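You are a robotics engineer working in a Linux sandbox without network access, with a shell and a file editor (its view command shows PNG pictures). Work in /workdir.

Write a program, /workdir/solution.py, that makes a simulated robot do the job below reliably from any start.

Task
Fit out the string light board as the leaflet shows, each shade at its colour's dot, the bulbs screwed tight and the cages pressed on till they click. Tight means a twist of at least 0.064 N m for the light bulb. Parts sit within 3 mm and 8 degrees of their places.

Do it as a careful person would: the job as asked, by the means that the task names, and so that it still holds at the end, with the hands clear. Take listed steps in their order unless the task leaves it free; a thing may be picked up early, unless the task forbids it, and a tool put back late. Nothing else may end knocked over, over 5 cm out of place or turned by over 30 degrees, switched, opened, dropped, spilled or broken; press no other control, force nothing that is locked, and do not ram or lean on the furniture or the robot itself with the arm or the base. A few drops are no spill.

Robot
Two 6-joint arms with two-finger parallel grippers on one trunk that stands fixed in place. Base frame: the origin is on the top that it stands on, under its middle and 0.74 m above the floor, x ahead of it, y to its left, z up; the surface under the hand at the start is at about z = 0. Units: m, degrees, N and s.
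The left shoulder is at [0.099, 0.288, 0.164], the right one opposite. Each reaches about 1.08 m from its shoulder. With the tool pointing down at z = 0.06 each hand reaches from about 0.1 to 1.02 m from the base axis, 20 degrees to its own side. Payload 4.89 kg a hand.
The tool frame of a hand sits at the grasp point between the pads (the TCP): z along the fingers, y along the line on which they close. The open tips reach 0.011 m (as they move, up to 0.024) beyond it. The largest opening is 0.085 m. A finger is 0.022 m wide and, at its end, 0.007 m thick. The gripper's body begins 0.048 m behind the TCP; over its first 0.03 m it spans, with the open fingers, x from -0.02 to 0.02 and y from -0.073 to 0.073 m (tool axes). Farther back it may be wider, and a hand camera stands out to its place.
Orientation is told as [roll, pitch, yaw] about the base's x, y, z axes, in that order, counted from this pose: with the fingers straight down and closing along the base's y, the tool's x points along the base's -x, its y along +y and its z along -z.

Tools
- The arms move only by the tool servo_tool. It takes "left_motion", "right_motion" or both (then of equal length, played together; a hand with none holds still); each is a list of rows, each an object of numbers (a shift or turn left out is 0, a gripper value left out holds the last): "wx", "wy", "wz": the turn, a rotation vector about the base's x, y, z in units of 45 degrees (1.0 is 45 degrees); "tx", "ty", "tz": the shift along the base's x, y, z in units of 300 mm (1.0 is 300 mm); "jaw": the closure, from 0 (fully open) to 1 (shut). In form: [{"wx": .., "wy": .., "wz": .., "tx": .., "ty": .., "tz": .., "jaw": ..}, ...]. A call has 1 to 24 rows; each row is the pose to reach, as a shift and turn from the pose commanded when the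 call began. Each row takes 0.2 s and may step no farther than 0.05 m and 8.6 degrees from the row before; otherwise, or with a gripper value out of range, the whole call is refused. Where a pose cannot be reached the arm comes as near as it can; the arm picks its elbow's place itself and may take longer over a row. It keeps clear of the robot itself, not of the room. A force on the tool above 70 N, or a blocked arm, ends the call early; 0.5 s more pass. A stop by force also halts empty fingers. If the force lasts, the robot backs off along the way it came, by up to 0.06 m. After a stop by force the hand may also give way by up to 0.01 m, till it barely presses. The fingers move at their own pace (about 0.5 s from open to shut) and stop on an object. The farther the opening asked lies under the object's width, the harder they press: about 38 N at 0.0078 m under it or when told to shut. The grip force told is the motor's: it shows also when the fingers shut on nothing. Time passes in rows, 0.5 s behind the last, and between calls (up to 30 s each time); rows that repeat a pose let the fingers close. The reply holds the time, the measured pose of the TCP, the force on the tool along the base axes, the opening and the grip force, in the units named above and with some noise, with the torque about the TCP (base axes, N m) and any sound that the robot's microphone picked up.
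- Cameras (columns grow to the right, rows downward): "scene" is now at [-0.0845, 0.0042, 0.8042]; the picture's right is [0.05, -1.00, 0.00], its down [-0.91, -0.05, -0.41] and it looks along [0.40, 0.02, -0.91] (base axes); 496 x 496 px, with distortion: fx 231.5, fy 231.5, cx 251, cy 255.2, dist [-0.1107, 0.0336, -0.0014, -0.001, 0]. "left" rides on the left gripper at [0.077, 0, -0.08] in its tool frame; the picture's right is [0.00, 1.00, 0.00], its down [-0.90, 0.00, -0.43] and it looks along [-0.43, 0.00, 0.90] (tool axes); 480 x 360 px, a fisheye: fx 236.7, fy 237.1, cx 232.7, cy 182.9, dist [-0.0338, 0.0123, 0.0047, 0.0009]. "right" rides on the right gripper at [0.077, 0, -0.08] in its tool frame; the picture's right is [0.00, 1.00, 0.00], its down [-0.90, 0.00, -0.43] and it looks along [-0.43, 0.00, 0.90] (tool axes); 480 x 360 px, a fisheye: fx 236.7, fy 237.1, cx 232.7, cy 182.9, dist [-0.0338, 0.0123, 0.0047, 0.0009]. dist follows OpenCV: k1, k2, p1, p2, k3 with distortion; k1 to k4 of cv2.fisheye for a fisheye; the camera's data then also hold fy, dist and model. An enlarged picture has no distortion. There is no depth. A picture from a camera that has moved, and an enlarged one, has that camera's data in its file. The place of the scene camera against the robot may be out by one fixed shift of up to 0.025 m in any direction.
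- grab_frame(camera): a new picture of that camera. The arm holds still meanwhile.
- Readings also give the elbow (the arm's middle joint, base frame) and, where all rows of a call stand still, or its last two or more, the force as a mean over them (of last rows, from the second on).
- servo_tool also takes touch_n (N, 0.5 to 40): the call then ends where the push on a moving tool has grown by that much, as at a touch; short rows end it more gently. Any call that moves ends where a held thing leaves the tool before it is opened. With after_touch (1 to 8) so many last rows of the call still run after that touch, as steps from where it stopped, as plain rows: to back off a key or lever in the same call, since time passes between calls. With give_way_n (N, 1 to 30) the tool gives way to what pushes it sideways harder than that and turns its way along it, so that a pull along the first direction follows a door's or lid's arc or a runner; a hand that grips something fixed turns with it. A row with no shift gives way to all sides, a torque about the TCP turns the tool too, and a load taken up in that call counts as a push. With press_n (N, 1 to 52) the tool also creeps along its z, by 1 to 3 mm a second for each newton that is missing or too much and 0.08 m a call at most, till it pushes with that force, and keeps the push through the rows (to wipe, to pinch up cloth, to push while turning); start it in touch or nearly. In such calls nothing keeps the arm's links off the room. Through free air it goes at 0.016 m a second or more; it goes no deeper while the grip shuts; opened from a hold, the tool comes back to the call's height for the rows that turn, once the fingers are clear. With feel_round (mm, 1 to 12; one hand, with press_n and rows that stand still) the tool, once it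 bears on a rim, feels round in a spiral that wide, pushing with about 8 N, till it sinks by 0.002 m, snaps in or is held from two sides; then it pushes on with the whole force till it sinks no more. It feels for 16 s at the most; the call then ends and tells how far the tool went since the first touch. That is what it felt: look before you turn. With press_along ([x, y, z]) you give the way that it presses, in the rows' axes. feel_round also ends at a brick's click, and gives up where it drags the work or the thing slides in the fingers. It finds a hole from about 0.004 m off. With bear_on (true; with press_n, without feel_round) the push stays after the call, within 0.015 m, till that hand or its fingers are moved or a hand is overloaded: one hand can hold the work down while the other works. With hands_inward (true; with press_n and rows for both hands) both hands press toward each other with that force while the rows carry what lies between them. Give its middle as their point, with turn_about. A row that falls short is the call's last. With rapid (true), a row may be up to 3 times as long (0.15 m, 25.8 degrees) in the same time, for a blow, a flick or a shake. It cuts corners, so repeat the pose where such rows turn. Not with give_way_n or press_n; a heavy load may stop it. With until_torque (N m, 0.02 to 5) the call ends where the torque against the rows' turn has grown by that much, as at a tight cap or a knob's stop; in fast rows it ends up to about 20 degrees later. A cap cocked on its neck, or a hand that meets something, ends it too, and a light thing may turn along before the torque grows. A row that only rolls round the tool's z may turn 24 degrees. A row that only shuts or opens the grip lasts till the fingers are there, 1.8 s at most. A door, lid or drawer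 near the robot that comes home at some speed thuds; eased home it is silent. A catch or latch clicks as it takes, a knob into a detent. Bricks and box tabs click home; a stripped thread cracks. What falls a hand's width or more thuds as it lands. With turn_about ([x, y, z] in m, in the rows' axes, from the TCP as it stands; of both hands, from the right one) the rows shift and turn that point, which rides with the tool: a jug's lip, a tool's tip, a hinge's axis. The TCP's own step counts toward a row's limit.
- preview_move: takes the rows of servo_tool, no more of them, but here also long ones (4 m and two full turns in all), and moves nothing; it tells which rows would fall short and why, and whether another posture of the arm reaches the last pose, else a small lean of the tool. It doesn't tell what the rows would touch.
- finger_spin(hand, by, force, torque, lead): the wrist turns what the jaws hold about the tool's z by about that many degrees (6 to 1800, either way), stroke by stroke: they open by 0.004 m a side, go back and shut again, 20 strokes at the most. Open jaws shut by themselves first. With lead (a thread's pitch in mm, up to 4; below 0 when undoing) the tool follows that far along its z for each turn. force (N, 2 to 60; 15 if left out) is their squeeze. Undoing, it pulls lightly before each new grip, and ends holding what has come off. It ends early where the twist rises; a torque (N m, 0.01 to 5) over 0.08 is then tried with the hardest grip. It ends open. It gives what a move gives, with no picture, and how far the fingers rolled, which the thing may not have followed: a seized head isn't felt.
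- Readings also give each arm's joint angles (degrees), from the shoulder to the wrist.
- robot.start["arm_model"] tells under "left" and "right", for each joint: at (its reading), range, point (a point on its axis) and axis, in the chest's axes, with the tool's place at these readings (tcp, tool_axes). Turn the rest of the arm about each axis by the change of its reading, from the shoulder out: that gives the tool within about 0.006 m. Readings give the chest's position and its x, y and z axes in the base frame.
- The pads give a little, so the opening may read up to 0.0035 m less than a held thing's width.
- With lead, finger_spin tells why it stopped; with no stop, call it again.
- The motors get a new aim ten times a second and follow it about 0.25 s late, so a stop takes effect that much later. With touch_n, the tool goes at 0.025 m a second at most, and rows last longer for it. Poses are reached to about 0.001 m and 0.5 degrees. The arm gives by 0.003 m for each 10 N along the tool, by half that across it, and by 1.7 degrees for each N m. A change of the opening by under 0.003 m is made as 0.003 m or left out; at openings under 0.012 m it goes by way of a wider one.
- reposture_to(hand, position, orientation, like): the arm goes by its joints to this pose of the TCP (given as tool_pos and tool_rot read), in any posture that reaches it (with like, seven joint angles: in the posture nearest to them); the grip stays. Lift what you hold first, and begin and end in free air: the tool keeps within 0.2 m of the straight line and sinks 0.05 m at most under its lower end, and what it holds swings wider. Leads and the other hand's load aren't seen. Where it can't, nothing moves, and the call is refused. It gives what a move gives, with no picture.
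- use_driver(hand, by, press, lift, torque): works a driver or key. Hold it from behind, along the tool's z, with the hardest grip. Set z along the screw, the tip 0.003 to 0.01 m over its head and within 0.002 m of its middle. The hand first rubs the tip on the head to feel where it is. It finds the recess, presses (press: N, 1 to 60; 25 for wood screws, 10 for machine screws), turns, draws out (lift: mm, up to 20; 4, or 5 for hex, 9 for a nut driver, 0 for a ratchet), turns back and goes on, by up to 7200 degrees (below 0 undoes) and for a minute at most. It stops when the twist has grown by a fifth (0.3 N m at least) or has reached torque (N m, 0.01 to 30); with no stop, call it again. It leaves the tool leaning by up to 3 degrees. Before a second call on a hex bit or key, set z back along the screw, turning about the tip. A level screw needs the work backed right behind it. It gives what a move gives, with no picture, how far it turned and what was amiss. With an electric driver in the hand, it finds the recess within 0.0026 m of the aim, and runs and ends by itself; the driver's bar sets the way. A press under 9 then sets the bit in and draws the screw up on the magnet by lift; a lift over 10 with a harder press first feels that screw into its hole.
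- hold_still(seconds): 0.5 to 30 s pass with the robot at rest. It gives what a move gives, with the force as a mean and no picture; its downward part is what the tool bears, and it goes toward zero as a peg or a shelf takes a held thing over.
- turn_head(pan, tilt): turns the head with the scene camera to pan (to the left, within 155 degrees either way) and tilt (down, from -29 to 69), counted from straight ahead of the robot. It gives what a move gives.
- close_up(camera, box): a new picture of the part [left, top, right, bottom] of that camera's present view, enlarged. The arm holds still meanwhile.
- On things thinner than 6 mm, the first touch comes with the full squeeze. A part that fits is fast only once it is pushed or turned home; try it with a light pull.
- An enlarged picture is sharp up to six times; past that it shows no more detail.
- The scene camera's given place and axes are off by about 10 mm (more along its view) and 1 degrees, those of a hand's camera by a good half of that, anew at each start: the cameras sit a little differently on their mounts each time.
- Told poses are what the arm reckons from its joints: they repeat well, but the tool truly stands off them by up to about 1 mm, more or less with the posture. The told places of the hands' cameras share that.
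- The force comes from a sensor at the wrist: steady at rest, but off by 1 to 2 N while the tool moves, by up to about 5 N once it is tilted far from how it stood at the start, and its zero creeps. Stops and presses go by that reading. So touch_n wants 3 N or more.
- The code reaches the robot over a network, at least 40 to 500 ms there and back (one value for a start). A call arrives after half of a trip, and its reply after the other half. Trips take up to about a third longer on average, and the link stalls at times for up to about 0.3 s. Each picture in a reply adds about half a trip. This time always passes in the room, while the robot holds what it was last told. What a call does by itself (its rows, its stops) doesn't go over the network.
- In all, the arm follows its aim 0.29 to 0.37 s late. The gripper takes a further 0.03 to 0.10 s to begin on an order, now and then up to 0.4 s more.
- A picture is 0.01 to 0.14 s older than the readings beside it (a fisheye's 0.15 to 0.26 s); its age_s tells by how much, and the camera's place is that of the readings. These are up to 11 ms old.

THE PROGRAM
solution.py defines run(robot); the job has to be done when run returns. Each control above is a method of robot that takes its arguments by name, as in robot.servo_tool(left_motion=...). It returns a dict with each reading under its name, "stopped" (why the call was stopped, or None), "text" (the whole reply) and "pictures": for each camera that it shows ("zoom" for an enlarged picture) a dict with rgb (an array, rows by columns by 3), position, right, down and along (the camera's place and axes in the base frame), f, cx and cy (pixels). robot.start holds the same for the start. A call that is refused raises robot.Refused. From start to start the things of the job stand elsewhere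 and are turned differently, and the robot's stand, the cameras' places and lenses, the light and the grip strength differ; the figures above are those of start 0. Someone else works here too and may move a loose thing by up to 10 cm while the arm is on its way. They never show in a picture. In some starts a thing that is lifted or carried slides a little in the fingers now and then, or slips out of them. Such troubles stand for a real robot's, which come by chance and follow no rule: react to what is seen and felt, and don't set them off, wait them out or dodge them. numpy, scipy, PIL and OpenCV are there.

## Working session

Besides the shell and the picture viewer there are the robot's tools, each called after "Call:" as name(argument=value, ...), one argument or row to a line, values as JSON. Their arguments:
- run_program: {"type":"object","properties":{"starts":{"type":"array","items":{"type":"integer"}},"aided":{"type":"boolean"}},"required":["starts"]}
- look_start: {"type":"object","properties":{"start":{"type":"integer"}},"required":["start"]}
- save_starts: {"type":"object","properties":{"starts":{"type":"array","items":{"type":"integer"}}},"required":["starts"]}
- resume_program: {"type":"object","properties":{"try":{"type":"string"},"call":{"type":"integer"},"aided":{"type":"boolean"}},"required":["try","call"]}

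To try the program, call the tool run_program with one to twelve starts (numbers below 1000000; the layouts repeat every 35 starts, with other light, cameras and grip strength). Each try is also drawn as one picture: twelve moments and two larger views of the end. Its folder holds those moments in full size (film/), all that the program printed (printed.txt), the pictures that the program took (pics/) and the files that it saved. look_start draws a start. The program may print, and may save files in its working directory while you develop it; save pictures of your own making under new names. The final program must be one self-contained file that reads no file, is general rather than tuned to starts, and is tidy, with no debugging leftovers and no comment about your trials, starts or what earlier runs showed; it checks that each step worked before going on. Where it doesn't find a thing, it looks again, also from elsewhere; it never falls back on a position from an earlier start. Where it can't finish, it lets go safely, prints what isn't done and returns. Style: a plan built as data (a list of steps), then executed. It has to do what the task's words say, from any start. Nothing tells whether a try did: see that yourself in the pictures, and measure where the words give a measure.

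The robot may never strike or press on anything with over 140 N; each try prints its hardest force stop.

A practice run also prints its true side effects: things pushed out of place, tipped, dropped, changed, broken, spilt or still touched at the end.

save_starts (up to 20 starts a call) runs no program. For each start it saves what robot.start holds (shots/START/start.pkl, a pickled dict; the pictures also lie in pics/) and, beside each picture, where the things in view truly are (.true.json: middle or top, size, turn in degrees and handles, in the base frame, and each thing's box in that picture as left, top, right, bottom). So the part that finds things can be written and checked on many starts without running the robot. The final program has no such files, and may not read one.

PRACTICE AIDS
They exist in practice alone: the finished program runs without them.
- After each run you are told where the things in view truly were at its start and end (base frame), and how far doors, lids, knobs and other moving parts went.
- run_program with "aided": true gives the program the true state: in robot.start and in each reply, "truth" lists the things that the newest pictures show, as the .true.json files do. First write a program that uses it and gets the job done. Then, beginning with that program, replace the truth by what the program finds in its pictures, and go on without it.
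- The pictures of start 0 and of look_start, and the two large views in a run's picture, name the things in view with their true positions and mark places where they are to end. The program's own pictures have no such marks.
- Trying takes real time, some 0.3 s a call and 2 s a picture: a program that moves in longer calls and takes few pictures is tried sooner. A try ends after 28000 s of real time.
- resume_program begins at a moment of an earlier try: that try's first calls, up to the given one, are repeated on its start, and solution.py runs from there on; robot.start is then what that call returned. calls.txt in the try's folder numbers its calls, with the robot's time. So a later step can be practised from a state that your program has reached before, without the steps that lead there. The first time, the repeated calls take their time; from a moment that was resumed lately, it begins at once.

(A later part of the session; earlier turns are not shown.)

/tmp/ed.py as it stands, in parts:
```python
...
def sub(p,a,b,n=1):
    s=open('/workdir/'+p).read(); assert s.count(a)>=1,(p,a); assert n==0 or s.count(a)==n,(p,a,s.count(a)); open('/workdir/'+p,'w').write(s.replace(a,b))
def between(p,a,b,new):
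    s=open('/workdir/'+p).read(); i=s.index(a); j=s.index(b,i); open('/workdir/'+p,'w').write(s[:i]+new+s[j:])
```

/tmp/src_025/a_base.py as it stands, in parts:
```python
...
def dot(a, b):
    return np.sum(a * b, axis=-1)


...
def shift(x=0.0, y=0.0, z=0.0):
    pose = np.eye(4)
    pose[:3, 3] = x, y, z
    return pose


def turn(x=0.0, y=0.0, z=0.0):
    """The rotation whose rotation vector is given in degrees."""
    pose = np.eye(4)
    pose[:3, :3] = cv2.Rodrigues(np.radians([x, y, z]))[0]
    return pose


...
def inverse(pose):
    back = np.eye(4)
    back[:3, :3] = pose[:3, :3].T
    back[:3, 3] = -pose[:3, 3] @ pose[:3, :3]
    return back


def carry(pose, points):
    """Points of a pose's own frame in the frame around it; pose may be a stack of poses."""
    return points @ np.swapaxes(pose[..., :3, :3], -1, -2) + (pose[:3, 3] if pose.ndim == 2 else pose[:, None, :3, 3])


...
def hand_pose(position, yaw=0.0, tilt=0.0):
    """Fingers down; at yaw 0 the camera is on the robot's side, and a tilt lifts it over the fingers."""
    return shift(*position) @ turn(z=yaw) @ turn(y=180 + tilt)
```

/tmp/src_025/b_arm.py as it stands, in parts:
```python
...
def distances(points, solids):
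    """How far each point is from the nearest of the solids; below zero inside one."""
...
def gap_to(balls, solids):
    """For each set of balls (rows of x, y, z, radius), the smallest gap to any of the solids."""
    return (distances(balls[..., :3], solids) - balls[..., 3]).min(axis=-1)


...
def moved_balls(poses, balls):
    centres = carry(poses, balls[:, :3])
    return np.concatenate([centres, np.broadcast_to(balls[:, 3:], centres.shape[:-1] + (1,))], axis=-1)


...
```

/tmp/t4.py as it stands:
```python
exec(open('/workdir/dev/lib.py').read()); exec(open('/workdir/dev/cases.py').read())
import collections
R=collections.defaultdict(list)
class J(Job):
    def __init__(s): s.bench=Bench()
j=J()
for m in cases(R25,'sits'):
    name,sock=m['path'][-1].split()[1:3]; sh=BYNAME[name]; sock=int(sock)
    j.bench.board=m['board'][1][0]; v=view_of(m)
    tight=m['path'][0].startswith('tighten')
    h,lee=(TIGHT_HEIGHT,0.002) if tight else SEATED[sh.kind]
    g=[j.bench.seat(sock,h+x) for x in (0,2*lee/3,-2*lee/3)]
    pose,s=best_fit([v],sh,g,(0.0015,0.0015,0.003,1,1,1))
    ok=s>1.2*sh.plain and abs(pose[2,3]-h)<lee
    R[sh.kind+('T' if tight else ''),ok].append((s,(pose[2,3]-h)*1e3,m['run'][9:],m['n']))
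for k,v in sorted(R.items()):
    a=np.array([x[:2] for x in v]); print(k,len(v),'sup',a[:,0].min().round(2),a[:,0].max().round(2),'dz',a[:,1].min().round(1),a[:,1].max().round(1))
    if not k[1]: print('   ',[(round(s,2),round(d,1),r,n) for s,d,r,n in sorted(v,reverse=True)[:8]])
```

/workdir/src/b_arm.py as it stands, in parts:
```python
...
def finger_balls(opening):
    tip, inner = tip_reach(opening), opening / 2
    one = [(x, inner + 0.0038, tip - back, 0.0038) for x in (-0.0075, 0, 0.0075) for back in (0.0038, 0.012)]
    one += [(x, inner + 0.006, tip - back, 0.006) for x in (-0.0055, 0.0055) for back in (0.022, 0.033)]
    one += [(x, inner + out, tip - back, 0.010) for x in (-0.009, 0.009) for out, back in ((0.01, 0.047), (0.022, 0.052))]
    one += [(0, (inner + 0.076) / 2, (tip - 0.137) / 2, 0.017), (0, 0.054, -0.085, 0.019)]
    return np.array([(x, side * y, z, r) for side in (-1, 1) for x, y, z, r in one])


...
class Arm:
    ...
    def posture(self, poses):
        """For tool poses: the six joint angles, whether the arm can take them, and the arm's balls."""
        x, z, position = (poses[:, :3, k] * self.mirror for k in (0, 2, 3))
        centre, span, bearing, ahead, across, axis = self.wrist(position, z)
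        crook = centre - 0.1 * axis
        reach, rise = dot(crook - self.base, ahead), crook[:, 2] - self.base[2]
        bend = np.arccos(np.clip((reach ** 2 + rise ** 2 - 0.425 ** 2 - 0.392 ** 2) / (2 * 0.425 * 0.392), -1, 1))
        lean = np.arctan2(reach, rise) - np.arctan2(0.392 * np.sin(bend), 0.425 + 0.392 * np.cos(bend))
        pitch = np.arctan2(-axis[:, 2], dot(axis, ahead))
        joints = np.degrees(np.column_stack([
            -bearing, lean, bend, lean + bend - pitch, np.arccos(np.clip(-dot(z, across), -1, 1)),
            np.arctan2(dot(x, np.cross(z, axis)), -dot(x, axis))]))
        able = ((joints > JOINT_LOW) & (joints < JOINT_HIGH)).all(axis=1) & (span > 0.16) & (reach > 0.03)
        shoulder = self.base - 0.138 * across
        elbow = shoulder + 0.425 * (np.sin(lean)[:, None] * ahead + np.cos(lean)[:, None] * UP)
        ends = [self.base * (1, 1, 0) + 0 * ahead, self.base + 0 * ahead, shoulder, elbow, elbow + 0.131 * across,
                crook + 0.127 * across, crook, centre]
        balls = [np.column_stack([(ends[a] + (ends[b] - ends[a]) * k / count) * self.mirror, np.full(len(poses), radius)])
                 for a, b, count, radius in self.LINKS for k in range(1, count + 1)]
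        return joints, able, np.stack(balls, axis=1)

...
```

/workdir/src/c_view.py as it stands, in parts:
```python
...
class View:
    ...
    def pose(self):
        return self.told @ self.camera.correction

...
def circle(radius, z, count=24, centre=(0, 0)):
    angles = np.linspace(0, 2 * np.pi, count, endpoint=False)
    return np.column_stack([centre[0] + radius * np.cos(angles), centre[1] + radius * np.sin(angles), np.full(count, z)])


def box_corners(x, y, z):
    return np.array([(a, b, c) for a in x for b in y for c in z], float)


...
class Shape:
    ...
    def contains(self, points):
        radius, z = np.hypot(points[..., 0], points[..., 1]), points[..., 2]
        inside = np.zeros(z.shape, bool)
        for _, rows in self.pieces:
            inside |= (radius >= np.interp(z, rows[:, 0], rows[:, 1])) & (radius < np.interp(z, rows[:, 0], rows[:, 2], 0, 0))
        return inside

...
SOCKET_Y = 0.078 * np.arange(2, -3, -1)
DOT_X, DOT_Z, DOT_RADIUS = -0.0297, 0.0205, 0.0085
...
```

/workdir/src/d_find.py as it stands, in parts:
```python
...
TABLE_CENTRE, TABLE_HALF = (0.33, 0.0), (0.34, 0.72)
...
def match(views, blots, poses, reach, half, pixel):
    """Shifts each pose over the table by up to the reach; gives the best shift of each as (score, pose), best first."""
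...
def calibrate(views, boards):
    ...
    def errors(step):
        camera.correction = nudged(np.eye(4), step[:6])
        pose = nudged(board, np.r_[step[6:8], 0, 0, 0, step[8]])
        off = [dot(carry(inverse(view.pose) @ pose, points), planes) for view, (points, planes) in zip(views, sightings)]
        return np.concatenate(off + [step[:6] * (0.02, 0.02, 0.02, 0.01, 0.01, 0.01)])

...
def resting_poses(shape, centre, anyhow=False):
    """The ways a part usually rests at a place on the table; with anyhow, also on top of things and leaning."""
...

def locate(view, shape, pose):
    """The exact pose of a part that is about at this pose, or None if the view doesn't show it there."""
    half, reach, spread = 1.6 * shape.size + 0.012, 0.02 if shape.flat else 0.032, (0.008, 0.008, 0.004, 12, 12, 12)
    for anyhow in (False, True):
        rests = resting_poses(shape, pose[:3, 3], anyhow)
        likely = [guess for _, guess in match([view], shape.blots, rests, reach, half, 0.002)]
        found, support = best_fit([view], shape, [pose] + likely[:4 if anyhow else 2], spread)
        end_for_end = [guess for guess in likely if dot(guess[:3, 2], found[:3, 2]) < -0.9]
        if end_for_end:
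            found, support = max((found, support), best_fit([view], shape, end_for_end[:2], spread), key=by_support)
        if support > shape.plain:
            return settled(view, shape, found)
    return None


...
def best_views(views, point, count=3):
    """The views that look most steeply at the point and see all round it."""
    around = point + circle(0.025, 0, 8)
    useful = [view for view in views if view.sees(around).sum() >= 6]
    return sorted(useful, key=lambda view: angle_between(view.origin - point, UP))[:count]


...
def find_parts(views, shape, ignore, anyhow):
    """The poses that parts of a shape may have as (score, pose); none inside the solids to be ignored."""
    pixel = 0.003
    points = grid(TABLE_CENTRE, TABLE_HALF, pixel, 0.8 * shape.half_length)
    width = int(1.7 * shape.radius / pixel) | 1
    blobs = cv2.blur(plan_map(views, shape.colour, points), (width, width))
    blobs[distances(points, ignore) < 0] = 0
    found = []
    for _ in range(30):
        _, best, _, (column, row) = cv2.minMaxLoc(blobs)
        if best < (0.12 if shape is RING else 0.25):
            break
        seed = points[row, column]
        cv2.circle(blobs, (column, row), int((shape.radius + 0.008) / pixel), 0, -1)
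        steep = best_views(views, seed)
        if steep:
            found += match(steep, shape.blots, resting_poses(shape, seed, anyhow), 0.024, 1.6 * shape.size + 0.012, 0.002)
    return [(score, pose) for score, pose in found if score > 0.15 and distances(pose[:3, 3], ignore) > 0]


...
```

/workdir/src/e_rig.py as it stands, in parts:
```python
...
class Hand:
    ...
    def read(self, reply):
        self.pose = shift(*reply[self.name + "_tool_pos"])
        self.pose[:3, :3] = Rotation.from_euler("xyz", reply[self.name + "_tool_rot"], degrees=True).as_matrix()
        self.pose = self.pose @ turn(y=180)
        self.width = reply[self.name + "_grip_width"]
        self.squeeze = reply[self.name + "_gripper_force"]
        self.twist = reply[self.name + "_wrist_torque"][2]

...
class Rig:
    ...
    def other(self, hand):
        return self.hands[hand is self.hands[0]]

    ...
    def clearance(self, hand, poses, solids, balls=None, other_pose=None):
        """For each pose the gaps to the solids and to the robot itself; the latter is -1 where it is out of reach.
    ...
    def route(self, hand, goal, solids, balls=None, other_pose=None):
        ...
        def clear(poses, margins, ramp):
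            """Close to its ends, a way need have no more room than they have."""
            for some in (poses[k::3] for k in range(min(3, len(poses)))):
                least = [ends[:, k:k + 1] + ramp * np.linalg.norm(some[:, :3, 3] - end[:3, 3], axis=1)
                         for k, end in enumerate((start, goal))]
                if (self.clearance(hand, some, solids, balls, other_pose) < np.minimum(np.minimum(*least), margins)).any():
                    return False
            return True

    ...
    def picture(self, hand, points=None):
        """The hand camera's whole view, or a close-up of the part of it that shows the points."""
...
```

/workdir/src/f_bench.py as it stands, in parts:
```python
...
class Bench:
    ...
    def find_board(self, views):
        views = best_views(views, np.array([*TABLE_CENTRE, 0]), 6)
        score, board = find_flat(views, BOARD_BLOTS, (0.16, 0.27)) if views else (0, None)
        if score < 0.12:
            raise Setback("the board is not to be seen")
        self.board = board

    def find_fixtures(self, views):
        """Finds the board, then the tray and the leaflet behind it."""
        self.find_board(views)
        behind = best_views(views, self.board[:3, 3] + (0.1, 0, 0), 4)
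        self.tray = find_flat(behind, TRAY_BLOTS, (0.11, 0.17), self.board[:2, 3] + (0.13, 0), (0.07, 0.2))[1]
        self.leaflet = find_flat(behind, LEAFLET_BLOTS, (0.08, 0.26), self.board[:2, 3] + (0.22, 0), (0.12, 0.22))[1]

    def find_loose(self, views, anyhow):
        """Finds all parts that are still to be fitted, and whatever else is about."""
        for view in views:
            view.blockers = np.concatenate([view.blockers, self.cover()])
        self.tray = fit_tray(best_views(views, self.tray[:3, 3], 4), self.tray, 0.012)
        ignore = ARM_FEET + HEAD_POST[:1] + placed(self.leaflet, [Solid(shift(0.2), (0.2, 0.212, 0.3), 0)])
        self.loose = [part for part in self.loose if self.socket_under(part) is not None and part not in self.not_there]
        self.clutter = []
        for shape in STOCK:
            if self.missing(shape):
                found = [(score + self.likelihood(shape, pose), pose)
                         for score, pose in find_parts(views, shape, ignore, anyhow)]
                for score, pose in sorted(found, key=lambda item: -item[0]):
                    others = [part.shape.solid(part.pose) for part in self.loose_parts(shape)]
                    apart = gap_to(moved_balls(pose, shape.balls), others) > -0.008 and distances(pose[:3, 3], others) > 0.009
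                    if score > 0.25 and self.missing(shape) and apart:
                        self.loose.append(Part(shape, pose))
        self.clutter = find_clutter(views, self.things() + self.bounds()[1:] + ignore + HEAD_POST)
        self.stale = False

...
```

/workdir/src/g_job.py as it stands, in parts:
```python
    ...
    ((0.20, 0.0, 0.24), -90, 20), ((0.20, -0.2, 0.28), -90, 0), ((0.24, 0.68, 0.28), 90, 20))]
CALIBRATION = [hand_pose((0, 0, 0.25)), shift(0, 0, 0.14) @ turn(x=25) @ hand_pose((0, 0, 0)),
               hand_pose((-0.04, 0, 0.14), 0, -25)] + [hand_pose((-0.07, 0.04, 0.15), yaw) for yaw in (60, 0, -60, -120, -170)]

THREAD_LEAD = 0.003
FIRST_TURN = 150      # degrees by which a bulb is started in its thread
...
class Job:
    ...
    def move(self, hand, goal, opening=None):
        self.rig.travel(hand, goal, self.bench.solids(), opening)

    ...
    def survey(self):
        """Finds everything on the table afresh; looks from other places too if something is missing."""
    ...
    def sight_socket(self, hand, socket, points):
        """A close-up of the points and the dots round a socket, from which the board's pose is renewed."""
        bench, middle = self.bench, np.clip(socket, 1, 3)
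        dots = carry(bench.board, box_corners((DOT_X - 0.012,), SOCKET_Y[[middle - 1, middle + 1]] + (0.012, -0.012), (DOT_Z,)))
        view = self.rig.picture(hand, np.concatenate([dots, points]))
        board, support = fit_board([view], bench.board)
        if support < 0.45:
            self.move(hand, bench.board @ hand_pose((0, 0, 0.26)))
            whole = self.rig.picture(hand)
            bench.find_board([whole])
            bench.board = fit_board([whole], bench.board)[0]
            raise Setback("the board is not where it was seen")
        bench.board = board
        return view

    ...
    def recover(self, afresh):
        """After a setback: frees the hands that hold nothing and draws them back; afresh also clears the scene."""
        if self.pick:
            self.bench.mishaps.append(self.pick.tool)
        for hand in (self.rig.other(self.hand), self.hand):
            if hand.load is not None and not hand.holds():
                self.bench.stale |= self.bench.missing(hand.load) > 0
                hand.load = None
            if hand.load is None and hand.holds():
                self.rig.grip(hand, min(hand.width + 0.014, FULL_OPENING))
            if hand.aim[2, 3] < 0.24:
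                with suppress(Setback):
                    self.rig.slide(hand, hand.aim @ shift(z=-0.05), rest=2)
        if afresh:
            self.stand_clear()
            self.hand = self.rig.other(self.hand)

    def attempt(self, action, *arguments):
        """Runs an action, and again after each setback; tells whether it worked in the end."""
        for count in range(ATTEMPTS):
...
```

```bash
cd /workdir && cat > /tmp/e6.py <<'P'
exec(open('/tmp/ed.py').read())
B='src/b_arm.py'; C='src/c_view.py'; D='src/d_find.py'; E='src/e_rig.py'; F='src/f_bench.py'; G='src/g_job.py'
sub(B,'''    one += [(x, inner + out, tip - back, 0.010) for x in (-0.009, 0.009) for out, back in ((0.01, 0.047), (0.022, 0.052))]
''','''    one += [(x, inner + out, tip - back, 0.010)
            for x in (-0.009, 0.009) for out, back in ((0.01, 0.047), (0.022, 0.052))]
''')
sub(B,'''        balls = [np.column_stack([(ends[a] + (ends[b] - ends[a]) * k / count) * self.mirror, np.full(len(poses), radius)])
''','''        ends = np.array(ends) * self.mirror
        balls = [np.column_stack([ends[a] + (ends[b] - ends[a]) * k / count, np.full(len(poses), radius)])
''')
sub(C,'''    return np.column_stack([centre[0] + radius * np.cos(angles), centre[1] + radius * np.sin(angles), np.full(count, z)])
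''','''    return np.column_stack([radius * np.cos(angles), radius * np.sin(angles), 0 * angles]) + (*centre, z)
''')
sub(C,'''        for _, rows in self.pieces:
            inside |= (radius >= np.interp(z, rows[:, 0], rows[:, 1])) & (radius < np.interp(z, rows[:, 0], rows[:, 2], 0, 0))
''','''        for heights, inner, outer in (rows.T for _, rows in self.pieces):
            inside |= (radius >= np.interp(z, heights, inner)) & (radius < np.interp(z, heights, outer, 0, 0))
''')
sub(D,'''        off = [dot(carry(inverse(view.pose) @ pose, points), planes) for view, (points, planes) in zip(views, sightings)]
''','''        off = [dot(carry(inverse(view.pose) @ pose, rims), planes) for view, (rims, planes) in zip(views, sightings)]
''')
sub(D,'''            found += match(steep, shape.blots, resting_poses(shape, seed, anyhow), 0.024, 1.6 * shape.size + 0.012, 0.002)
''','''            found += match_resting(steep, shape, seed, anyhow, 0.024)
''')
sub(D,'''    half, reach, spread = 1.6 * shape.size + 0.012, 0.02 if shape.flat else 0.032, (0.008, 0.008, 0.004, 12, 12, 12)
    for anyhow in (False, True):
        rests = resting_poses(shape, pose[:3, 3], anyhow)
        likely = [guess for _, guess in match([view], shape.blots, rests, reach, half, 0.002)]
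''','''    reach, spread = 0.02 if shape.flat else 0.032, (0.008, 0.008, 0.004, 12, 12, 12)
    for anyhow in (False, True):
        likely = [guess for _, guess in match_resting([view], shape, pose[:3, 3], anyhow, reach)]
''')
sub(D,'''def locate(''','''def match_resting(views, shape, centre, anyhow, reach):
    return match(views, shape.blots, resting_poses(shape, centre, anyhow), reach, 1.6 * shape.size + 0.012, 0.002)


def locate(''')
sub(E,'''                if (self.clearance(hand, some, solids, balls, other_pose) < np.minimum(np.minimum(*least), margins)).any():
''','''                needed = np.minimum(np.minimum(*least), margins)
                if (self.clearance(hand, some, solids, balls, other_pose) < needed).any():
''')
sub(F,'''                    apart = gap_to(moved_balls(pose, shape.balls), others) > -0.008 and distances(pose[:3, 3], others) > 0.009
''','''                    apart = (gap_to(moved_balls(pose, shape.balls), others) > -0.008
                             and distances(pose[:3, 3], others) > 0.009)
''')
between(G,'CALIBRATION = ','THREAD_LEAD','''CALIBRATION = [hand_pose((0, 0, 0.25)), shift(z=0.14) @ turn(x=25) @ hand_pose((0, 0, 0)),
               hand_pose((-0.04, 0, 0.14), 0, -25),
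               *(hand_pose((-0.07, 0.04, 0.15), yaw) for yaw in (60, 0, -60, -120, -170))]

''')
sub(G,'''        dots = carry(bench.board, box_corners((DOT_X - 0.012,), SOCKET_Y[[middle - 1, middle + 1]] + (0.012, -0.012), (DOT_Z,)))
        view = self.rig.picture(hand, np.concatenate([dots, points]))
''','''        dots = box_corners((DOT_X - 0.012,), SOCKET_Y[[middle - 1, middle + 1]] + (0.012, -0.012), (DOT_Z,))
        view = self.rig.picture(hand, np.concatenate([carry(bench.board, dots), points]))
''')
sub(G,'''        if support < 0.45:
            self.move(''','''        if support < 0.45:
            bench.stale = True
            self.move(''')
sub(F,'''        views = best_views(views, np.array([*TABLE_CENTRE, 0]), 6)
        score, board''','''        views = best_views(views, np.array([*TABLE_CENTRE, 0]), 6) or views
        score, board''')
sub(F,'''(0.1, 0, 0), 4)
''','''(0.1, 0, 0), 4) or views
''')
sub(G,'''            self.hand = self.rig.other(self.hand)
''','''            self.hand = self.rig.other(self.hand)
            if self.bench.stale:
                self.survey()
''')
sub(G,'''afresh also clears the scene."""''','''afresh also puts a load down,
        parks both hands, changes hands, and looks round if anything is in doubt.
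        """''')
P
python3 /tmp/e6.py; awk 'length>120 {print FILENAME":"FNR": "$0}' src/*.py; python3 /tmp/t4.py | grep -c True; python3 /tmp/t2.py | head -2; grep -n -A22 "def recover" src/g_job.py; ./build.sh
```

```text
5
025_start19 519 sup0.52 [ 4.2891 -0.0467] 1.28
025_start12 548 sup1.00 [2.6877 2.468 ] -0.54
435:    def recover(self, afresh):
436-        """After a setback: frees the hands that hold nothing and draws them back; afresh also puts a load down,
437-        parks both hands, changes hands, and looks round if anything is in doubt.
438-        """
439-        if self.pick:
440-            self.bench.mishaps.append(self.pick.tool)
441-        for hand in (self.rig.other(self.hand), self.hand):
442-            if hand.load is not None and not hand.holds():
443-                self.bench.stale |= self.bench.missing(hand.load) > 0
444-                hand.load = None
445-            if hand.load is None and hand.holds():
446-                self.rig.grip(hand, min(hand.width + 0.014, FULL_OPENING))
447-            if hand.aim[2, 3] < 0.24:
448-                with suppress(Setback):
449-                    self.rig.slide(hand, hand.aim @ shift(z=-0.05), rest=2)
450-        if afresh:
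451-            self.stand_clear()
452-            self.hand = self.rig.other(self.hand)
453-            if self.bench.stale:
454-                self.survey()
455-
456-    def attempt(self, action, *arguments):
457-        """Runs an action, and again after each setback; tells whether it worked in the end."""
```

Call:
run_program(
  starts=[70,72,76,77,78,79,80,81,83,85,86,88],
  aided=true,
)

```text
start 70: the program ran to its end; ended at 1385 s after 721 calls; force stops 0; side effects: none; picture: runs/032_start70/film.png
truly, at the start (base frame, m): light board middle [0.338, 0.057, 0.031], turned -91.0 degrees; sealing ring middle [0.199, 0.174, 0.004], turned -112.0 degrees; red shade middle [0.198, -0.208, 0.009], turned -7.0 degrees; sealing ring middle [0.103, 0.125, 0.004], turned 17.0 degrees; yellow shade middle [0.142, 0.256, 0.009], turned 106.0 degrees; sealing ring middle [0.233, 0.102, 0.004], turned -74.0 degrees; green shade middle [0.203, 0.369, 0.009], turned 36.0 degrees; sealing ring middle [0.103, 0.061, 0.004], turned -142.0 degrees; blue shade middle [0.218, -0.053, 0.009], turned 46.0 degrees; sealing ring middle [0.14, -0.003, 0.004], turned -78.0 degrees; pink shade middle [0.292, 0.47, 0.009], turned -51.0 degrees; light bulb middle [0.441, 0.149, 0.044], turned -92.0 degrees; bulb cage middle [0.315, 0.335, 0.038], turned -90.0 degrees; light bulb middle [0.439, 0.091, 0.044], turned -92.0 degrees; bulb cage middle [0.457, 0.383, 0.025], turned 37.0 degrees; light bulb middle [0.437, 0.033, 0.044], turned -92.0 degrees
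truly, at the end (base frame, m): light board middle [0.337, 0.058, 0.031], turned -91.0 degrees; sealing ring middle [0.338, 0.072, 0.049], turned -120.0 degrees; red shade middle [0.342, 0.228, 0.062], turned -68.0 degrees; sealing ring middle [0.339, 0.15, 0.049], turned 73.0 degrees; yellow shade middle [0.34, 0.15, 0.062], turned 114.0 degrees; sealing ring middle [0.342, 0.228, 0.049], turned 87.0 degrees; green shade middle [0.338, 0.072, 0.062], turned -94.0 degrees; sealing ring middle [0.334, -0.084, 0.049], turned -25.0 degrees; blue shade middle [0.336, -0.005, 0.062], turned 45.0 degrees; sealing ring middle [0.337, -0.007, 0.049], turned 133.0 degrees; pink shade middle [0.334, -0.084, 0.062], turned -93.0 degrees; light bulb middle [0.34, 0.15, 0.08], turned -18.0 degrees; bulb cage middle [0.342, 0.228, 0.095], turned -90.0 degrees; light bulb middle [0.338, 0.072, 0.08], turned -86.0 degrees; bulb cage middle [0.34, 0.15, 0.095], turned -180.0 degrees; light bulb middle [0.341, 0.228, 0.08], turned -21.0 degrees
The board is fitted out.
calls 721 t 1385 pics 110 cpu 41

start 72: the program ran to its end; ended at 1619 s after 772 calls; force stops 0; side effects: none; picture: runs/032_start72/film.png
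truly, at the start (base frame, m): light board middle [0.37, -0.07, 0.031], turned -90.0 degrees; sealing ring middle [0.103, -0.017, 0.004], turned -71.0 degrees; red shade middle [0.23, -0.425, 0.009], turned 158.0 degrees; sealing ring middle [0.194, -0.031, 0.004], turned -128.0 degrees; yellow shade middle [0.207, 0.159, 0.009], turned 95.0 degrees; sealing ring middle [0.27, -0.033, 0.004], turned 141.0 degrees; green shade middle [0.254, 0.236, 0.009], turned -87.0 degrees; sealing ring middle [0.274, -0.13, 0.004], turned 16.0 degrees; blue shade middle [0.24, -0.275, 0.009], turned -110.0 degrees; sealing ring middle [0.182, -0.118, 0.004], turned -82.0 degrees; pink shade middle [0.128, 0.266, 0.009], turned -111.0 degrees; light bulb middle [0.469, 0.101, 0.019], turned 158.0 degrees; bulb cage middle [0.365, 0.235, 0.038], turned -90.0 degrees; light bulb middle [0.468, -0.029, 0.044], turned -89.0 degrees; bulb cage middle [0.343, 0.301, 0.025], turned 176.0 degrees; light bulb middle [0.469, -0.087, 0.044], turned -89.0 degrees
truly, at the end (base frame, m): light board middle [0.375, -0.065, 0.031], turned -89.0 degrees; sealing ring middle [0.377, -0.207, 0.049], turned -68.0 degrees; red shade middle [0.372, 0.105, 0.062], turned 168.0 degrees; sealing ring middle [0.376, -0.13, 0.049], turned -134.0 degrees; yellow shade middle [0.373, 0.027, 0.062], turned 96.0 degrees; sealing ring middle [0.372, 0.105, 0.049], turned -45.0 degrees; green shade middle [0.374, -0.052, 0.062], turned -86.0 degrees; sealing ring middle [0.374, -0.052, 0.049], turned 37.0 degrees; blue shade middle [0.375, -0.13, 0.062], turned -169.0 degrees; sealing ring middle [0.374, 0.026, 0.049], turned -66.0 degrees; pink shade middle [0.377, -0.207, 0.062], turned 102.0 degrees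; light bulb middle [0.377, -0.207, 0.08], turned 8.0 degrees; bulb cage middle [0.373, 0.027, 0.095], turned -160.0 degrees; light bulb middle [0.374, 0.027, 0.08], turned -17.0 degrees; bulb cage middle [0.377, -0.207, 0.095], turned 1.0 degrees; light bulb middle [0.375, -0.051, 0.08], turned -11.0 degrees
put_on: the fingers didn't find the ring
put_on: the ring is not where it was seen
The board is fitted out.
calls 772 t 1619 pics 123 cpu 64

start 76: the program ran to its end; ended at 1548 s after 820 calls; force stops 0; side effects: lantern leaflet was pushed out of place; picture: runs/032_start76/film.png
truly, at the start (base frame, m): light board middle [0.37, 0.03, 0.031], turned -90.0 degrees; sealing ring middle [0.144, 0.12, 0.004], turned 145.0 degrees; red shade middle [0.241, -0.289, 0.009], turned 27.0 degrees; sealing ring middle [0.253, 0.069, 0.004], turned 103.0 degrees; yellow shade middle [0.148, 0.213, 0.009], turned 153.0 degrees; sealing ring middle [0.164, -0.001, 0.004], turned -88.0 degrees; green shade middle [0.228, 0.328, 0.009], turned -86.0 degrees; sealing ring middle [0.229, -0.032, 0.004], turned -43.0 degrees; blue shade middle [0.262, -0.146, 0.009], turned 140.0 degrees; sealing ring middle [0.141, -0.131, 0.004], turned 32.0 degrees; pink shade middle [0.223, 0.454, 0.009], turned 150.0 degrees; light bulb middle [0.454, 0.2, 0.019], turned -114.0 degrees; bulb cage middle [0.372, 0.33, 0.025], turned -93.0 degrees; light bulb middle [0.427, 0.077, 0.028], turned 100.0 degrees; bulb cage middle [0.358, 0.471, 0.025], turned -118.0 degrees; light bulb middle [0.482, 0.019, 0.044], turned -91.0 degrees
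truly, at the end (base frame, m): light board middle [0.373, 0.031, 0.031], turned -90.0 degrees; red shade middle [0.373, 0.202, 0.062], turned -35.0 degrees; yellow shade middle [0.373, 0.123, 0.062], turned -118.0 degrees; green shade middle [0.373, 0.045, 0.062], turned -106.0 degrees; blue shade middle [0.373, -0.033, 0.062], turned 139.0 degrees; sealing ring middle [0.372, -0.11, 0.049], turned 44.0 degrees; pink shade middle [0.372, -0.111, 0.062], turned 119.0 degrees; light bulb middle [0.372, -0.033, 0.08], turned 19.0 degrees; bulb cage middle [0.373, 0.202, 0.095], turned -5.0 degrees; light bulb middle [0.428, 0.077, 0.03], turned 100.0 degrees; bulb cage middle [0.373, -0.033, 0.095], turned 0.0 degrees; light bulb middle [0.373, 0.201, 0.08], turned -161.0 degrees; bulb cage middle [0.577, 0.271, 0.025], turned 86.0 degrees; light bulb middle [0.373, 0.045, 0.08], turned -83.0 degrees; bulb cage middle [0.373, 0.045, 0.095], turned 131.0 degrees; light bulb middle [0.373, 0.123, 0.08], turned -11.0 degrees
put_on: stopped in row 1 (left hand): the held thing left the tool; the commanded pose is now the measured one
put_on: the bulb had to be moved to where it can be taken well
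put_on: the fingers met something on the way in
put_on: the fingers met something on the way in
put_on: the fingers met something on the way in
put_on: the fingers met something on the way in
put_on: the fingers met something on the way in
put_on: the fingers met something on the way in
put_on: the fingers met something on the way in
put_on: the fingers met something on the way in
put_on: stopped in row 17 (right hand): the held thing left the tool; the commanded pose is now the measured one
put_on: no way to pass the part to the other hand
Not done: put_on the bulb at the pink dot
Not done: tighten the bulb at the pink dot
Not done: put_on the cage at the pink dot
Not done: press the cage at the pink dot
calls 820 t 1548 pics 144 cpu 83

start 77: the program ran to its end; ended at 1740 s after 791 calls; force stops 0; side effects: none; picture: runs/032_start77/film.png
truly, at the start (base frame, m): light board middle [0.358, -0.074, 0.031], turned -91.0 degrees; sealing ring middle [0.14, -0.027, 0.004], turned -90.0 degrees; sealing ring middle [0.208, -0.003, 0.004], turned -93.0 degrees; yellow shade middle [0.23, 0.146, 0.009], turned 175.0 degrees; sealing ring middle [0.262, -0.112, 0.004], turned -143.0 degrees; green shade middle [0.136, 0.27, 0.009], turned -78.0 degrees; sealing ring middle [0.181, -0.094, 0.004], turned 169.0 degrees; blue shade middle [0.247, -0.291, 0.009], turned 172.0 degrees; sealing ring middle [0.23, -0.202, 0.004], turned -32.0 degrees; pink shade middle [0.201, 0.362, 0.009], turned -77.0 degrees; light bulb middle [0.449, 0.056, 0.044], turned -81.0 degrees; bulb cage middle [0.293, 0.26, 0.025], turned -40.0 degrees; light bulb middle [0.458, -0.001, 0.044], turned -81.0 degrees; bulb cage middle [0.419, 0.246, 0.025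], turned 94.0 degrees; light bulb middle [0.466, -0.058, 0.044], turned -81.0 degrees; bulb cage middle [0.474, 0.137, 0.025], turned 4.0 degrees
truly, at the end (base frame, m): light board middle [0.371, -0.069, 0.031], turned -91.0 degrees; sealing ring middle [0.369, -0.133, 0.049], turned -120.0 degrees; red shade middle [0.373, 0.101, 0.062], turned -42.0 degrees; sealing ring middle [0.373, 0.101, 0.049], turned 74.0 degrees; yellow shade middle [0.372, 0.024, 0.062], turned 176.0 degrees; sealing ring middle [0.37, -0.056, 0.049], turned -136.0 degrees; green shade middle [0.371, -0.056, 0.062], turned 132.0 degrees; sealing ring middle [0.372, 0.023, 0.049], turned 179.0 degrees; blue shade middle [0.37, -0.133, 0.062], turned 152.0 degrees; sealing ring middle [0.368, -0.211, 0.049], turned -26.0 degrees; pink shade middle [0.368, -0.211, 0.062], turned 154.0 degrees; light bulb middle [0.37, -0.133, 0.08], turned -80.0 degrees; bulb cage middle [0.37, -0.133, 0.095], turned 151.0 degrees; light bulb middle [0.372, 0.023, 0.08], turned -19.0 degrees; bulb cage middle [0.371, -0.056, 0.095], turned 0.0 degrees; light bulb middle [0.371, -0.055, 0.08], turned -79.0 degrees
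put_on: the fingers didn't find the ring
put_on: the ring is not where it was seen
The board is fitted out.
calls 791 t 1740 pics 124 cpu 102

start 78: the program ran to its end; ended at 1359 s after 720 calls; force stops 0; side effects: none; picture: runs/032_start78/film.png
truly, at the start (base frame, m): light board middle [0.369, -0.128, 0.031], turned -91.0 degrees; sealing ring middle [0.246, -0.027, 0.004], turned -57.0 degrees; red shade middle [0.26, -0.287, 0.009], turned 151.0 degrees; sealing ring middle [0.157, 0.051, 0.004], turned 144.0 degrees; yellow shade middle [0.256, 0.137, 0.009], turned -99.0 degrees; sealing ring middle [0.192, -0.106, 0.004], turned -94.0 degrees; green shade middle [0.27, 0.243, 0.009], turned 165.0 degrees; sealing ring middle [0.262, -0.205, 0.004], turned -103.0 degrees; blue shade middle [0.111, -0.243, 0.009], turned 71.0 degrees; sealing ring middle [0.17, -0.168, 0.004], turned -78.0 degrees; pink shade middle [0.149, 0.259, 0.009], turned -39.0 degrees; light bulb middle [0.469, 0.071, 0.044], turned -86.0 degrees; bulb cage middle [0.363, 0.245, 0.038], turned -95.0 degrees; light bulb middle [0.472, 0.013, 0.044], turned -86.0 degrees; bulb cage middle [0.4, 0.363, 0.025], turned -4.0 degrees; light bulb middle [0.476, -0.045, 0.044], turned -86.0 degrees
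truly, at the end (base frame, m): light board middle [0.356, -0.135, 0.031], turned -91.0 degrees; sealing ring middle [0.357, 0.034, 0.049], turned 112.0 degrees; red shade middle [0.357, 0.035, 0.062], turned 150.0 degrees; sealing ring middle [0.357, -0.044, 0.049], turned 171.0 degrees; yellow shade middle [0.356, -0.044, 0.062], turned -99.0 degrees; sealing ring middle [0.356, -0.121, 0.049], turned -128.0 degrees; green shade middle [0.356, -0.121, 0.062], turned 174.0 degrees; sealing ring middle [0.354, -0.279, 0.049], turned -135.0 degrees; blue shade middle [0.355, -0.2, 0.062], turned -59.0 degrees; sealing ring middle [0.355, -0.199, 0.049], turned -80.0 degrees; pink shade middle [0.354, -0.277, 0.062], turned 91.0 degrees; light bulb middle [0.356, -0.121, 0.08], turned -82.0 degrees; bulb cage middle [0.357, 0.035, 0.095], turned 165.0 degrees; light bulb middle [0.357, -0.043, 0.08], turned -26.0 degrees; bulb cage middle [0.356, -0.044, 0.095], turned 149.0 degrees; light bulb middle [0.354, -0.277, 0.08], turned -83.0 degrees
put_on: no clear way for the right hand
The board is fitted out.
calls 720 t 1359 pics 110 cpu 58

start 79: the program ran to its end; ended at 1437 s after 761 calls; force stops 0; side effects: none; picture: runs/032_start79/film.png
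truly, at the start (base frame, m): light board middle [0.37, -0.07, 0.031], turned -90.0 degrees; sealing ring middle [0.272, 0.081, 0.004], turned 171.0 degrees; sealing ring middle [0.139, -0.077, 0.004], turned 154.0 degrees; yellow shade middle [0.17, 0.146, 0.009], turned -42.0 degrees; sealing ring middle [0.265, -0.063, 0.004], turned -26.0 degrees; green shade middle [0.299, 0.273, 0.009], turned 178.0 degrees; sealing ring middle [0.265, -0.137, 0.004], turned -95.0 degrees; blue shade middle [0.167, -0.273, 0.009], turned 3.0 degrees; sealing ring middle [0.275, -0.238, 0.004], turned 139.0 degrees; pink shade middle [0.131, 0.302, 0.009], turned 180.0 degrees; light bulb middle [0.47, 0.114, 0.019], turned -1.0 degrees; bulb cage middle [0.39, 0.293, 0.025], turned 45.0 degrees; light bulb middle [0.467, -0.049, 0.044], turned -90.0 degrees; bulb cage middle [0.451, 0.385, 0.025], turned 10.0 degrees; light bulb middle [0.467, -0.107, 0.044], turned -90.0 degrees; bulb cage middle [0.541, 0.187, 0.025], turned -6.0 degrees
truly, at the end (base frame, m): light board middle [0.369, -0.073, 0.031], turned -90.0 degrees; sealing ring middle [0.369, -0.137, 0.049], turned 164.0 degrees; red shade middle [0.369, 0.097, 0.062], turned -174.0 degrees; sealing ring middle [0.369, -0.058, 0.049], turned 157.0 degrees; yellow shade middle [0.369, 0.019, 0.062], turned -43.0 degrees; sealing ring middle [0.369, 0.097, 0.049], turned 161.0 degrees; green shade middle [0.368, -0.059, 0.062], turned 179.0 degrees; sealing ring middle [0.369, 0.021, 0.049], turned -90.0 degrees; blue shade middle [0.37, -0.137, 0.062], turned 4.0 degrees; sealing ring middle [0.369, -0.214, 0.049], turned 89.0 degrees; pink shade middle [0.369, -0.215, 0.062], turned 71.0 degrees; light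 bulb middle [0.37, -0.215, 0.08], turned 8.0 degrees; bulb cage middle [0.368, -0.059, 0.095], turned 29.0 degrees; light bulb middle [0.369, 0.019, 0.08], turned -11.0 degrees; bulb cage middle [0.369, -0.215, 0.095], turned 166.0 degrees; light bulb middle [0.369, -0.059, 0.08], turned -153.0 degrees
put_on: the fingers didn't find the ring
put_on: the ring is not where it was seen
The board is fitted out.
calls 761 t 1437 pics 125 cpu 84

start 80: the program ran to its end; ended at 1542 s after 732 calls; force stops 0; side effects: none; picture: runs/032_start80/film.png
truly, at the start (base frame, m): light board middle [0.328, -0.015, 0.031], turned -91.0 degrees; sealing ring middle [0.196, 0.132, 0.004], turned 175.0 degrees; red shade middle [0.215, -0.387, 0.009], turned 10.0 degrees; sealing ring middle [0.168, 0.031, 0.004], turned -63.0 degrees; yellow shade middle [0.101, 0.129, 0.009], turned 135.0 degrees; sealing ring middle [0.234, -0.025, 0.004], turned -77.0 degrees; sealing ring middle [0.136, -0.066, 0.004], turned 110.0 degrees; blue shade middle [0.167, -0.163, 0.009], turned 95.0 degrees; sealing ring middle [0.241, -0.127, 0.004], turned -91.0 degrees; pink shade middle [0.246, 0.365, 0.009], turned -1.0 degrees; light bulb middle [0.434, 0.093, 0.044], turned -89.0 degrees; bulb cage middle [0.302, 0.28, 0.025], turned -176.0 degrees; light bulb middle [0.435, 0.035, 0.044], turned -89.0 degrees; bulb cage middle [0.369, 0.449, 0.025], turned 3.0 degrees; light bulb middle [0.436, -0.023, 0.044], turned -89.0 degrees; bulb cage middle [0.5, 0.265, 0.025], turned 158.0 degrees
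truly, at the end (base frame, m): light board middle [0.324, -0.015, 0.031], turned -91.0 degrees; sealing ring middle [0.325, 0.077, 0.049], turned 177.0 degrees; red shade middle [0.326, 0.154, 0.062], turned 140.0 degrees; sealing ring middle [0.327, 0.154, 0.049], turned 114.0 degrees; yellow shade middle [0.325, 0.076, 0.062], turned -136.0 degrees; sealing ring middle [0.324, -0.001, 0.049], turned -68.0 degrees; green shade middle [0.325, -0.002, 0.062], turned 63.0 degrees; sealing ring middle [0.322, -0.08, 0.049], turned 90.0 degrees; blue shade middle [0.324, -0.079, 0.062], turned 34.0 degrees; sealing ring middle [0.322, -0.158, 0.049], turned -91.0 degrees; pink shade middle [0.322, -0.158, 0.062], turned -80.0 degrees; light bulb middle [0.322, -0.157, 0.08], turned -85.0 degrees; bulb cage middle [0.325, 0.076, 0.095], turned -1.0 degrees; light bulb middle [0.323, -0.079, 0.08], turned -18.0 degrees; bulb cage middle [0.322, -0.158, 0.095], turned 1.0 degrees; light bulb middle [0.324, -0.001, 0.08], turned -18.0 degrees
The board is fitted out.
calls 732 t 1542 pics 111 cpu 45

start 81: the program ran to its end; ended at 1757 s after 785 calls; force stops 0; side effects: none; picture: runs/032_start81/film.png
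truly, at the start (base frame, m): light board middle [0.359, -0.043, 0.031], turned -88.0 degrees; sealing ring middle [0.106, 0.03, 0.004], turned -115.0 degrees; red shade middle [0.093, -0.265, 0.009], turned -175.0 degrees; sealing ring middle [0.18, -0.011, 0.004], turned -115.0 degrees; yellow shade middle [0.252, 0.119, 0.009], turned -95.0 degrees; sealing ring middle [0.256, 0.023, 0.004], turned -60.0 degrees; green shade middle [0.184, 0.232, 0.009], turned -136.0 degrees; sealing ring middle [0.266, -0.118, 0.004], turned 7.0 degrees; blue shade middle [0.122, -0.155, 0.009], turned 0.0 degrees; sealing ring middle [0.251, -0.245, 0.004], turned 7.0 degrees; pink shade middle [0.288, 0.351, 0.009], turned 101.0 degrees; light bulb middle [0.453, 0.039, 0.044], turned -84.0 degrees; bulb cage middle [0.314, 0.248, 0.025], turned 90.0 degrees; light bulb middle [0.459, -0.018, 0.044], turned -84.0 degrees; bulb cage middle [0.392, 0.336, 0.025], turned 107.0 degrees; light bulb middle [0.465, -0.076, 0.044], turned -84.0 degrees
truly, at the end (base frame, m): light board middle [0.357, -0.036, 0.031], turned -88.0 degrees; sealing ring middle [0.363, -0.178, 0.049], turned 48.0 degrees; red shade middle [0.35, 0.134, 0.062], turned -99.0 degrees; yellow shade middle [0.353, 0.056, 0.062], turned -96.0 degrees; green shade middle [0.356, -0.022, 0.062], turned -74.0 degrees; blue shade middle [0.36, -0.1, 0.062], turned -19.0 degrees; sealing ring middle [0.359, -0.101, 0.049], turned 4.0 degrees; pink shade middle [0.362, -0.177, 0.062], turned 132.0 degrees; light bulb middle [0.357, -0.022, 0.08], turned -81.0 degrees; bulb cage middle [0.362, -0.177, 0.095], turned 1.0 degrees; light bulb middle [0.354, 0.056, 0.08], turned -7.0 degrees; bulb cage middle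 [0.36, -0.1, 0.095], turned 17.0 degrees; light bulb middle [0.36, -0.1, 0.08], turned -20.0 degrees; bulb cage middle [0.35, 0.134, 0.095], turned 61.0 degrees; light bulb middle [0.363, -0.178, 0.08], turned -84.0 degrees; bulb cage middle [0.353, 0.056, 0.095], turned 5.0 degrees
put_on: stopped in row 10 (left hand): the held thing left the tool; the commanded pose is now the measured one
put_on: the part is not in the fingers as it was taken
The board is fitted out.
calls 785 t 1756 pics 128 cpu 58

start 83: the program ran to its end; ended at 1626 s after 752 calls; force stops 0; side effects: none; picture: runs/032_start83/film.png
truly, at the start (base frame, m): light board middle [0.332, -0.132, 0.031], turned -88.0 degrees; sealing ring middle [0.207, -0.011, 0.004], turned -10.0 degrees; red shade middle [0.205, -0.422, 0.009], turned 155.0 degrees; sealing ring middle [0.092, 0.005, 0.004], turned 61.0 degrees; yellow shade middle [0.226, 0.146, 0.009], turned -83.0 degrees; sealing ring middle [0.224, -0.073, 0.004], turned -97.0 degrees; green shade middle [0.2, 0.241, 0.009], turned -82.0 degrees; sealing ring middle [0.229, -0.164, 0.004], turned 145.0 degrees; blue shade middle [0.219, -0.29, 0.009], turned -108.0 degrees; sealing ring middle [0.103, -0.157, 0.004], turned -37.0 degrees; pink shade middle [0.193, 0.372, 0.009], turned -68.0 degrees; light bulb middle [0.433, 0.008, 0.044], turned -93.0 degrees; bulb cage middle [0.29, 0.229, 0.025], turned -179.0 degrees; light bulb middle [0.43, -0.05, 0.044], turned -93.0 degrees; bulb cage middle [0.394, 0.265, 0.025], turned -2.0 degrees; light bulb middle [0.428, -0.108, 0.044], turned -93.0 degrees
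truly, at the end (base frame, m): light board middle [0.332, -0.132, 0.031], turned -89.0 degrees; sealing ring middle [0.332, -0.119, 0.049], turned 50.0 degrees; red shade middle [0.329, 0.038, 0.062], turned -38.0 degrees; sealing ring middle [0.335, -0.273, 0.049], turned 49.0 degrees; yellow shade middle [0.33, -0.04, 0.062], turned -94.0 degrees; sealing ring middle [0.33, -0.041, 0.049], turned -133.0 degrees; green shade middle [0.332, -0.118, 0.062], turned -51.0 degrees; sealing ring middle [0.329, 0.038, 0.049], turned -42.0 degrees; blue shade middle [0.333, -0.196, 0.062], turned -109.0 degrees; sealing ring middle [0.333, -0.196, 0.049], turned -91.0 degrees; pink shade middle [0.334, -0.273, 0.062], turned 137.0 degrees; light bulb middle [0.329, 0.038, 0.08], turned -150.0 degrees; bulb cage middle [0.33, -0.04, 0.095], turned 2.0 degrees; light bulb middle [0.33, -0.04, 0.08], turned -148.0 degrees; bulb cage middle [0.333, -0.196, 0.095], turned 146.0 degrees; light bulb middle [0.334, -0.274, 0.08], turned -93.0 degrees
put_on: stopped in row 11 (left hand): the held thing left the tool; the commanded pose is now the measured one
put_on: stopped in row 3 (left hand): the held thing left the tool; the commanded pose is now the measured one
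The board is fitted out.
calls 752 t 1626 pics 126 cpu 128

start 85: the program ran to its end; ended at 1456 s after 730 calls; force stops 0; side effects: none; picture: runs/032_start85/film.png
truly, at the start (base frame, m): light board middle [0.37, 0.03, 0.031], turned -90.0 degrees; sealing ring middle [0.271, 0.156, 0.004], turned -21.0 degrees; red shade middle [0.126, -0.263, 0.009], turned 157.0 degrees; sealing ring middle [0.258, 0.069, 0.004], turned 116.0 degrees; yellow shade middle [0.277, 0.24, 0.009], turned -87.0 degrees; sealing ring middle [0.181, 0.156, 0.004], turned 88.0 degrees; green shade middle [0.247, 0.35, 0.009], turned -23.0 degrees; sealing ring middle [0.198, -0.028, 0.004], turned -141.0 degrees; blue shade middle [0.223, -0.193, 0.009], turned -104.0 degrees; sealing ring middle [0.271, -0.063, 0.004], turned -94.0 degrees; pink shade middle [0.342, 0.392, 0.009], turned -122.0 degrees; light bulb middle [0.487, 0.215, 0.019], turned 122.0 degrees; bulb cage middle [0.438, 0.361, 0.025], turned -17.0 degrees; light bulb middle [0.48, 0.088, 0.044], turned -90.0 degrees; bulb cage middle [0.398, 0.492, 0.025], turned -26.0 degrees; light bulb middle [0.48, 0.03, 0.044], turned -90.0 degrees
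truly, at the end (base frame, m): light board middle [0.374, 0.031, 0.031], turned -89.0 degrees; sealing ring middle [0.375, 0.045, 0.049], turned -16.0 degrees; red shade middle [0.372, 0.201, 0.062], turned -133.0 degrees; sealing ring middle [0.373, 0.202, 0.049], turned -58.0 degrees; yellow shade middle [0.373, 0.124, 0.062], turned -56.0 degrees; sealing ring middle [0.376, -0.111, 0.049], turned 157.0 degrees; green shade middle [0.374, 0.045, 0.062], turned -43.0 degrees; sealing ring middle [0.374, 0.124, 0.049], turned -134.0 degrees; blue shade middle [0.375, -0.032, 0.062], turned 157.0 degrees; sealing ring middle [0.375, -0.032, 0.049], turned -89.0 degrees; pink shade middle [0.375, -0.11, 0.062], turned -122.0 degrees; light bulb middle [0.375, -0.111, 0.08], turned 9.0 degrees; bulb cage middle [0.373, 0.124, 0.095], turned -31.0 degrees; light bulb middle [0.373, 0.123, 0.08], turned -87.0 degrees; bulb cage middle [0.375, -0.11, 0.095], turned -178.0 degrees; light bulb middle [0.373, 0.201, 0.08], turned -152.0 degrees
The board is fitted out.
calls 730 t 1456 pics 111 cpu 48

start 86: the program ran to its end; ended at 1540 s after 719 calls; force stops 0; side effects: none; picture: runs/032_start86/film.png
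truly, at the start (base frame, m): light board middle [0.37, 0.03, 0.031], turned -90.0 degrees; sealing ring middle [0.262, 0.037, 0.004], turned 8.0 degrees; red shade middle [0.15, -0.29, 0.009], turned 35.0 degrees; sealing ring middle [0.275, 0.131, 0.004], turned -121.0 degrees; yellow shade middle [0.259, 0.246, 0.009], turned -111.0 degrees; sealing ring middle [0.211, 0.132, 0.004], turned -9.0 degrees; green shade middle [0.312, 0.358, 0.009], turned -104.0 degrees; sealing ring middle [0.205, -0.118, 0.004], turned -3.0 degrees; blue shade middle [0.247, -0.201, 0.009], turned -141.0 degrees; sealing ring middle [0.277, -0.081, 0.004], turned 67.0 degrees; pink shade middle [0.195, 0.363, 0.009], turned -9.0 degrees; light bulb middle [0.478, 0.164, 0.044], turned -86.0 degrees; bulb cage middle [0.417, 0.371, 0.025], turned 129.0 degrees; light bulb middle [0.482, 0.106, 0.044], turned -86.0 degrees; bulb cage middle [0.425, 0.47, 0.025], turned -1.0 degrees; light bulb middle [0.487, 0.048, 0.044], turned -86.0 degrees
truly, at the end (base frame, m): light board middle [0.374, 0.032, 0.031], turned -91.0 degrees; sealing ring middle [0.374, 0.044, 0.049], turned 1.0 degrees; red shade middle [0.375, 0.202, 0.062], turned 133.0 degrees; sealing ring middle [0.376, 0.201, 0.049], turned 44.0 degrees; yellow shade middle [0.375, 0.124, 0.062], turned -112.0 degrees; sealing ring middle [0.374, 0.124, 0.049], turned 2.0 degrees; green shade middle [0.374, 0.046, 0.062], turned -105.0 degrees; sealing ring middle [0.372, -0.11, 0.049], turned -2.0 degrees; blue shade middle [0.373, -0.032, 0.062], turned -141.0 degrees; sealing ring middle [0.373, -0.032, 0.049], turned 68.0 degrees; pink shade middle [0.372, -0.11, 0.062], turned 11.0 degrees; light bulb middle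 [0.375, 0.124, 0.08], turned -86.0 degrees; bulb cage middle [0.375, 0.124, 0.095], turned -2.0 degrees; light bulb middle [0.376, 0.202, 0.08], turned -26.0 degrees; bulb cage middle [0.373, -0.032, 0.095], turned -180.0 degrees; light bulb middle [0.374, 0.046, 0.08], turned -148.0 degrees
The board is fitted out.
calls 719 t 1540 pics 111 cpu 70

start 88: the program ran to its end; ended at 1525 s after 747 calls; force stops 0; side effects: none; picture: runs/032_start88/film.png
truly, at the start (base frame, m): light board middle [0.332, 0.062, 0.031], turned -91.0 degrees; sealing ring middle [0.236, 0.094, 0.004], turned -120.0 degrees; red shade middle [0.052, -0.201, 0.009], turned -107.0 degrees; sealing ring middle [0.163, 0.098, 0.004], turned 166.0 degrees; yellow shade middle [0.213, 0.236, 0.009], turned -109.0 degrees; sealing ring middle [0.221, -0.047, 0.004], turned -177.0 degrees; green shade middle [0.187, 0.381, 0.009], turned -67.0 degrees; sealing ring middle [0.149, -0.081, 0.004], turned -141.0 degrees; blue shade middle [0.248, -0.25, 0.009], turned -175.0 degrees; sealing ring middle [0.125, 0.002, 0.004], turned 91.0 degrees; pink shade middle [0.317, 0.49, 0.009], turned -91.0 degrees; light bulb middle [0.431, 0.148, 0.044], turned -92.0 degrees; bulb cage middle [0.406, 0.351, 0.025], turned 36.0 degrees; light bulb middle [0.429, 0.09, 0.044], turned -92.0 degrees; bulb cage middle [0.294, 0.393, 0.025], turned -16.0 degrees; light bulb middle [0.427, 0.032, 0.044], turned -92.0 degrees
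truly, at the end (base frame, m): light board middle [0.334, 0.066, 0.031], turned -92.0 degrees; sealing ring middle [0.339, 0.235, 0.049], turned 44.0 degrees; red shade middle [0.339, 0.235, 0.062], turned -107.0 degrees; sealing ring middle [0.337, 0.158, 0.049], turned 176.0 degrees; yellow shade middle [0.337, 0.158, 0.062], turned -50.0 degrees; sealing ring middle [0.335, 0.078, 0.049], turned 178.0 degrees; green shade middle [0.334, 0.08, 0.062], turned 132.0 degrees; sealing ring middle [0.332, 0.003, 0.049], turned -137.0 degrees; blue shade middle [0.332, 0.001, 0.062], turned 175.0 degrees; sealing ring middle [0.331, -0.076, 0.049], turned -111.0 degrees; pink shade middle [0.33, -0.077, 0.062], turned -164.0 degrees; light bulb middle [0.333, 0.002, 0.08], turned -87.0 degrees; bulb cage middle [0.334, 0.08, 0.095], turned -2.0 degrees; light bulb middle [0.335, 0.08, 0.08], turned -22.0 degrees; bulb cage middle [0.33, -0.077, 0.095], turned 2.0 degrees; light bulb middle [0.339, 0.236, 0.08], turned -22.0 degrees
The board is fitted out.
calls 747 t 1525 pics 112 cpu 75
```

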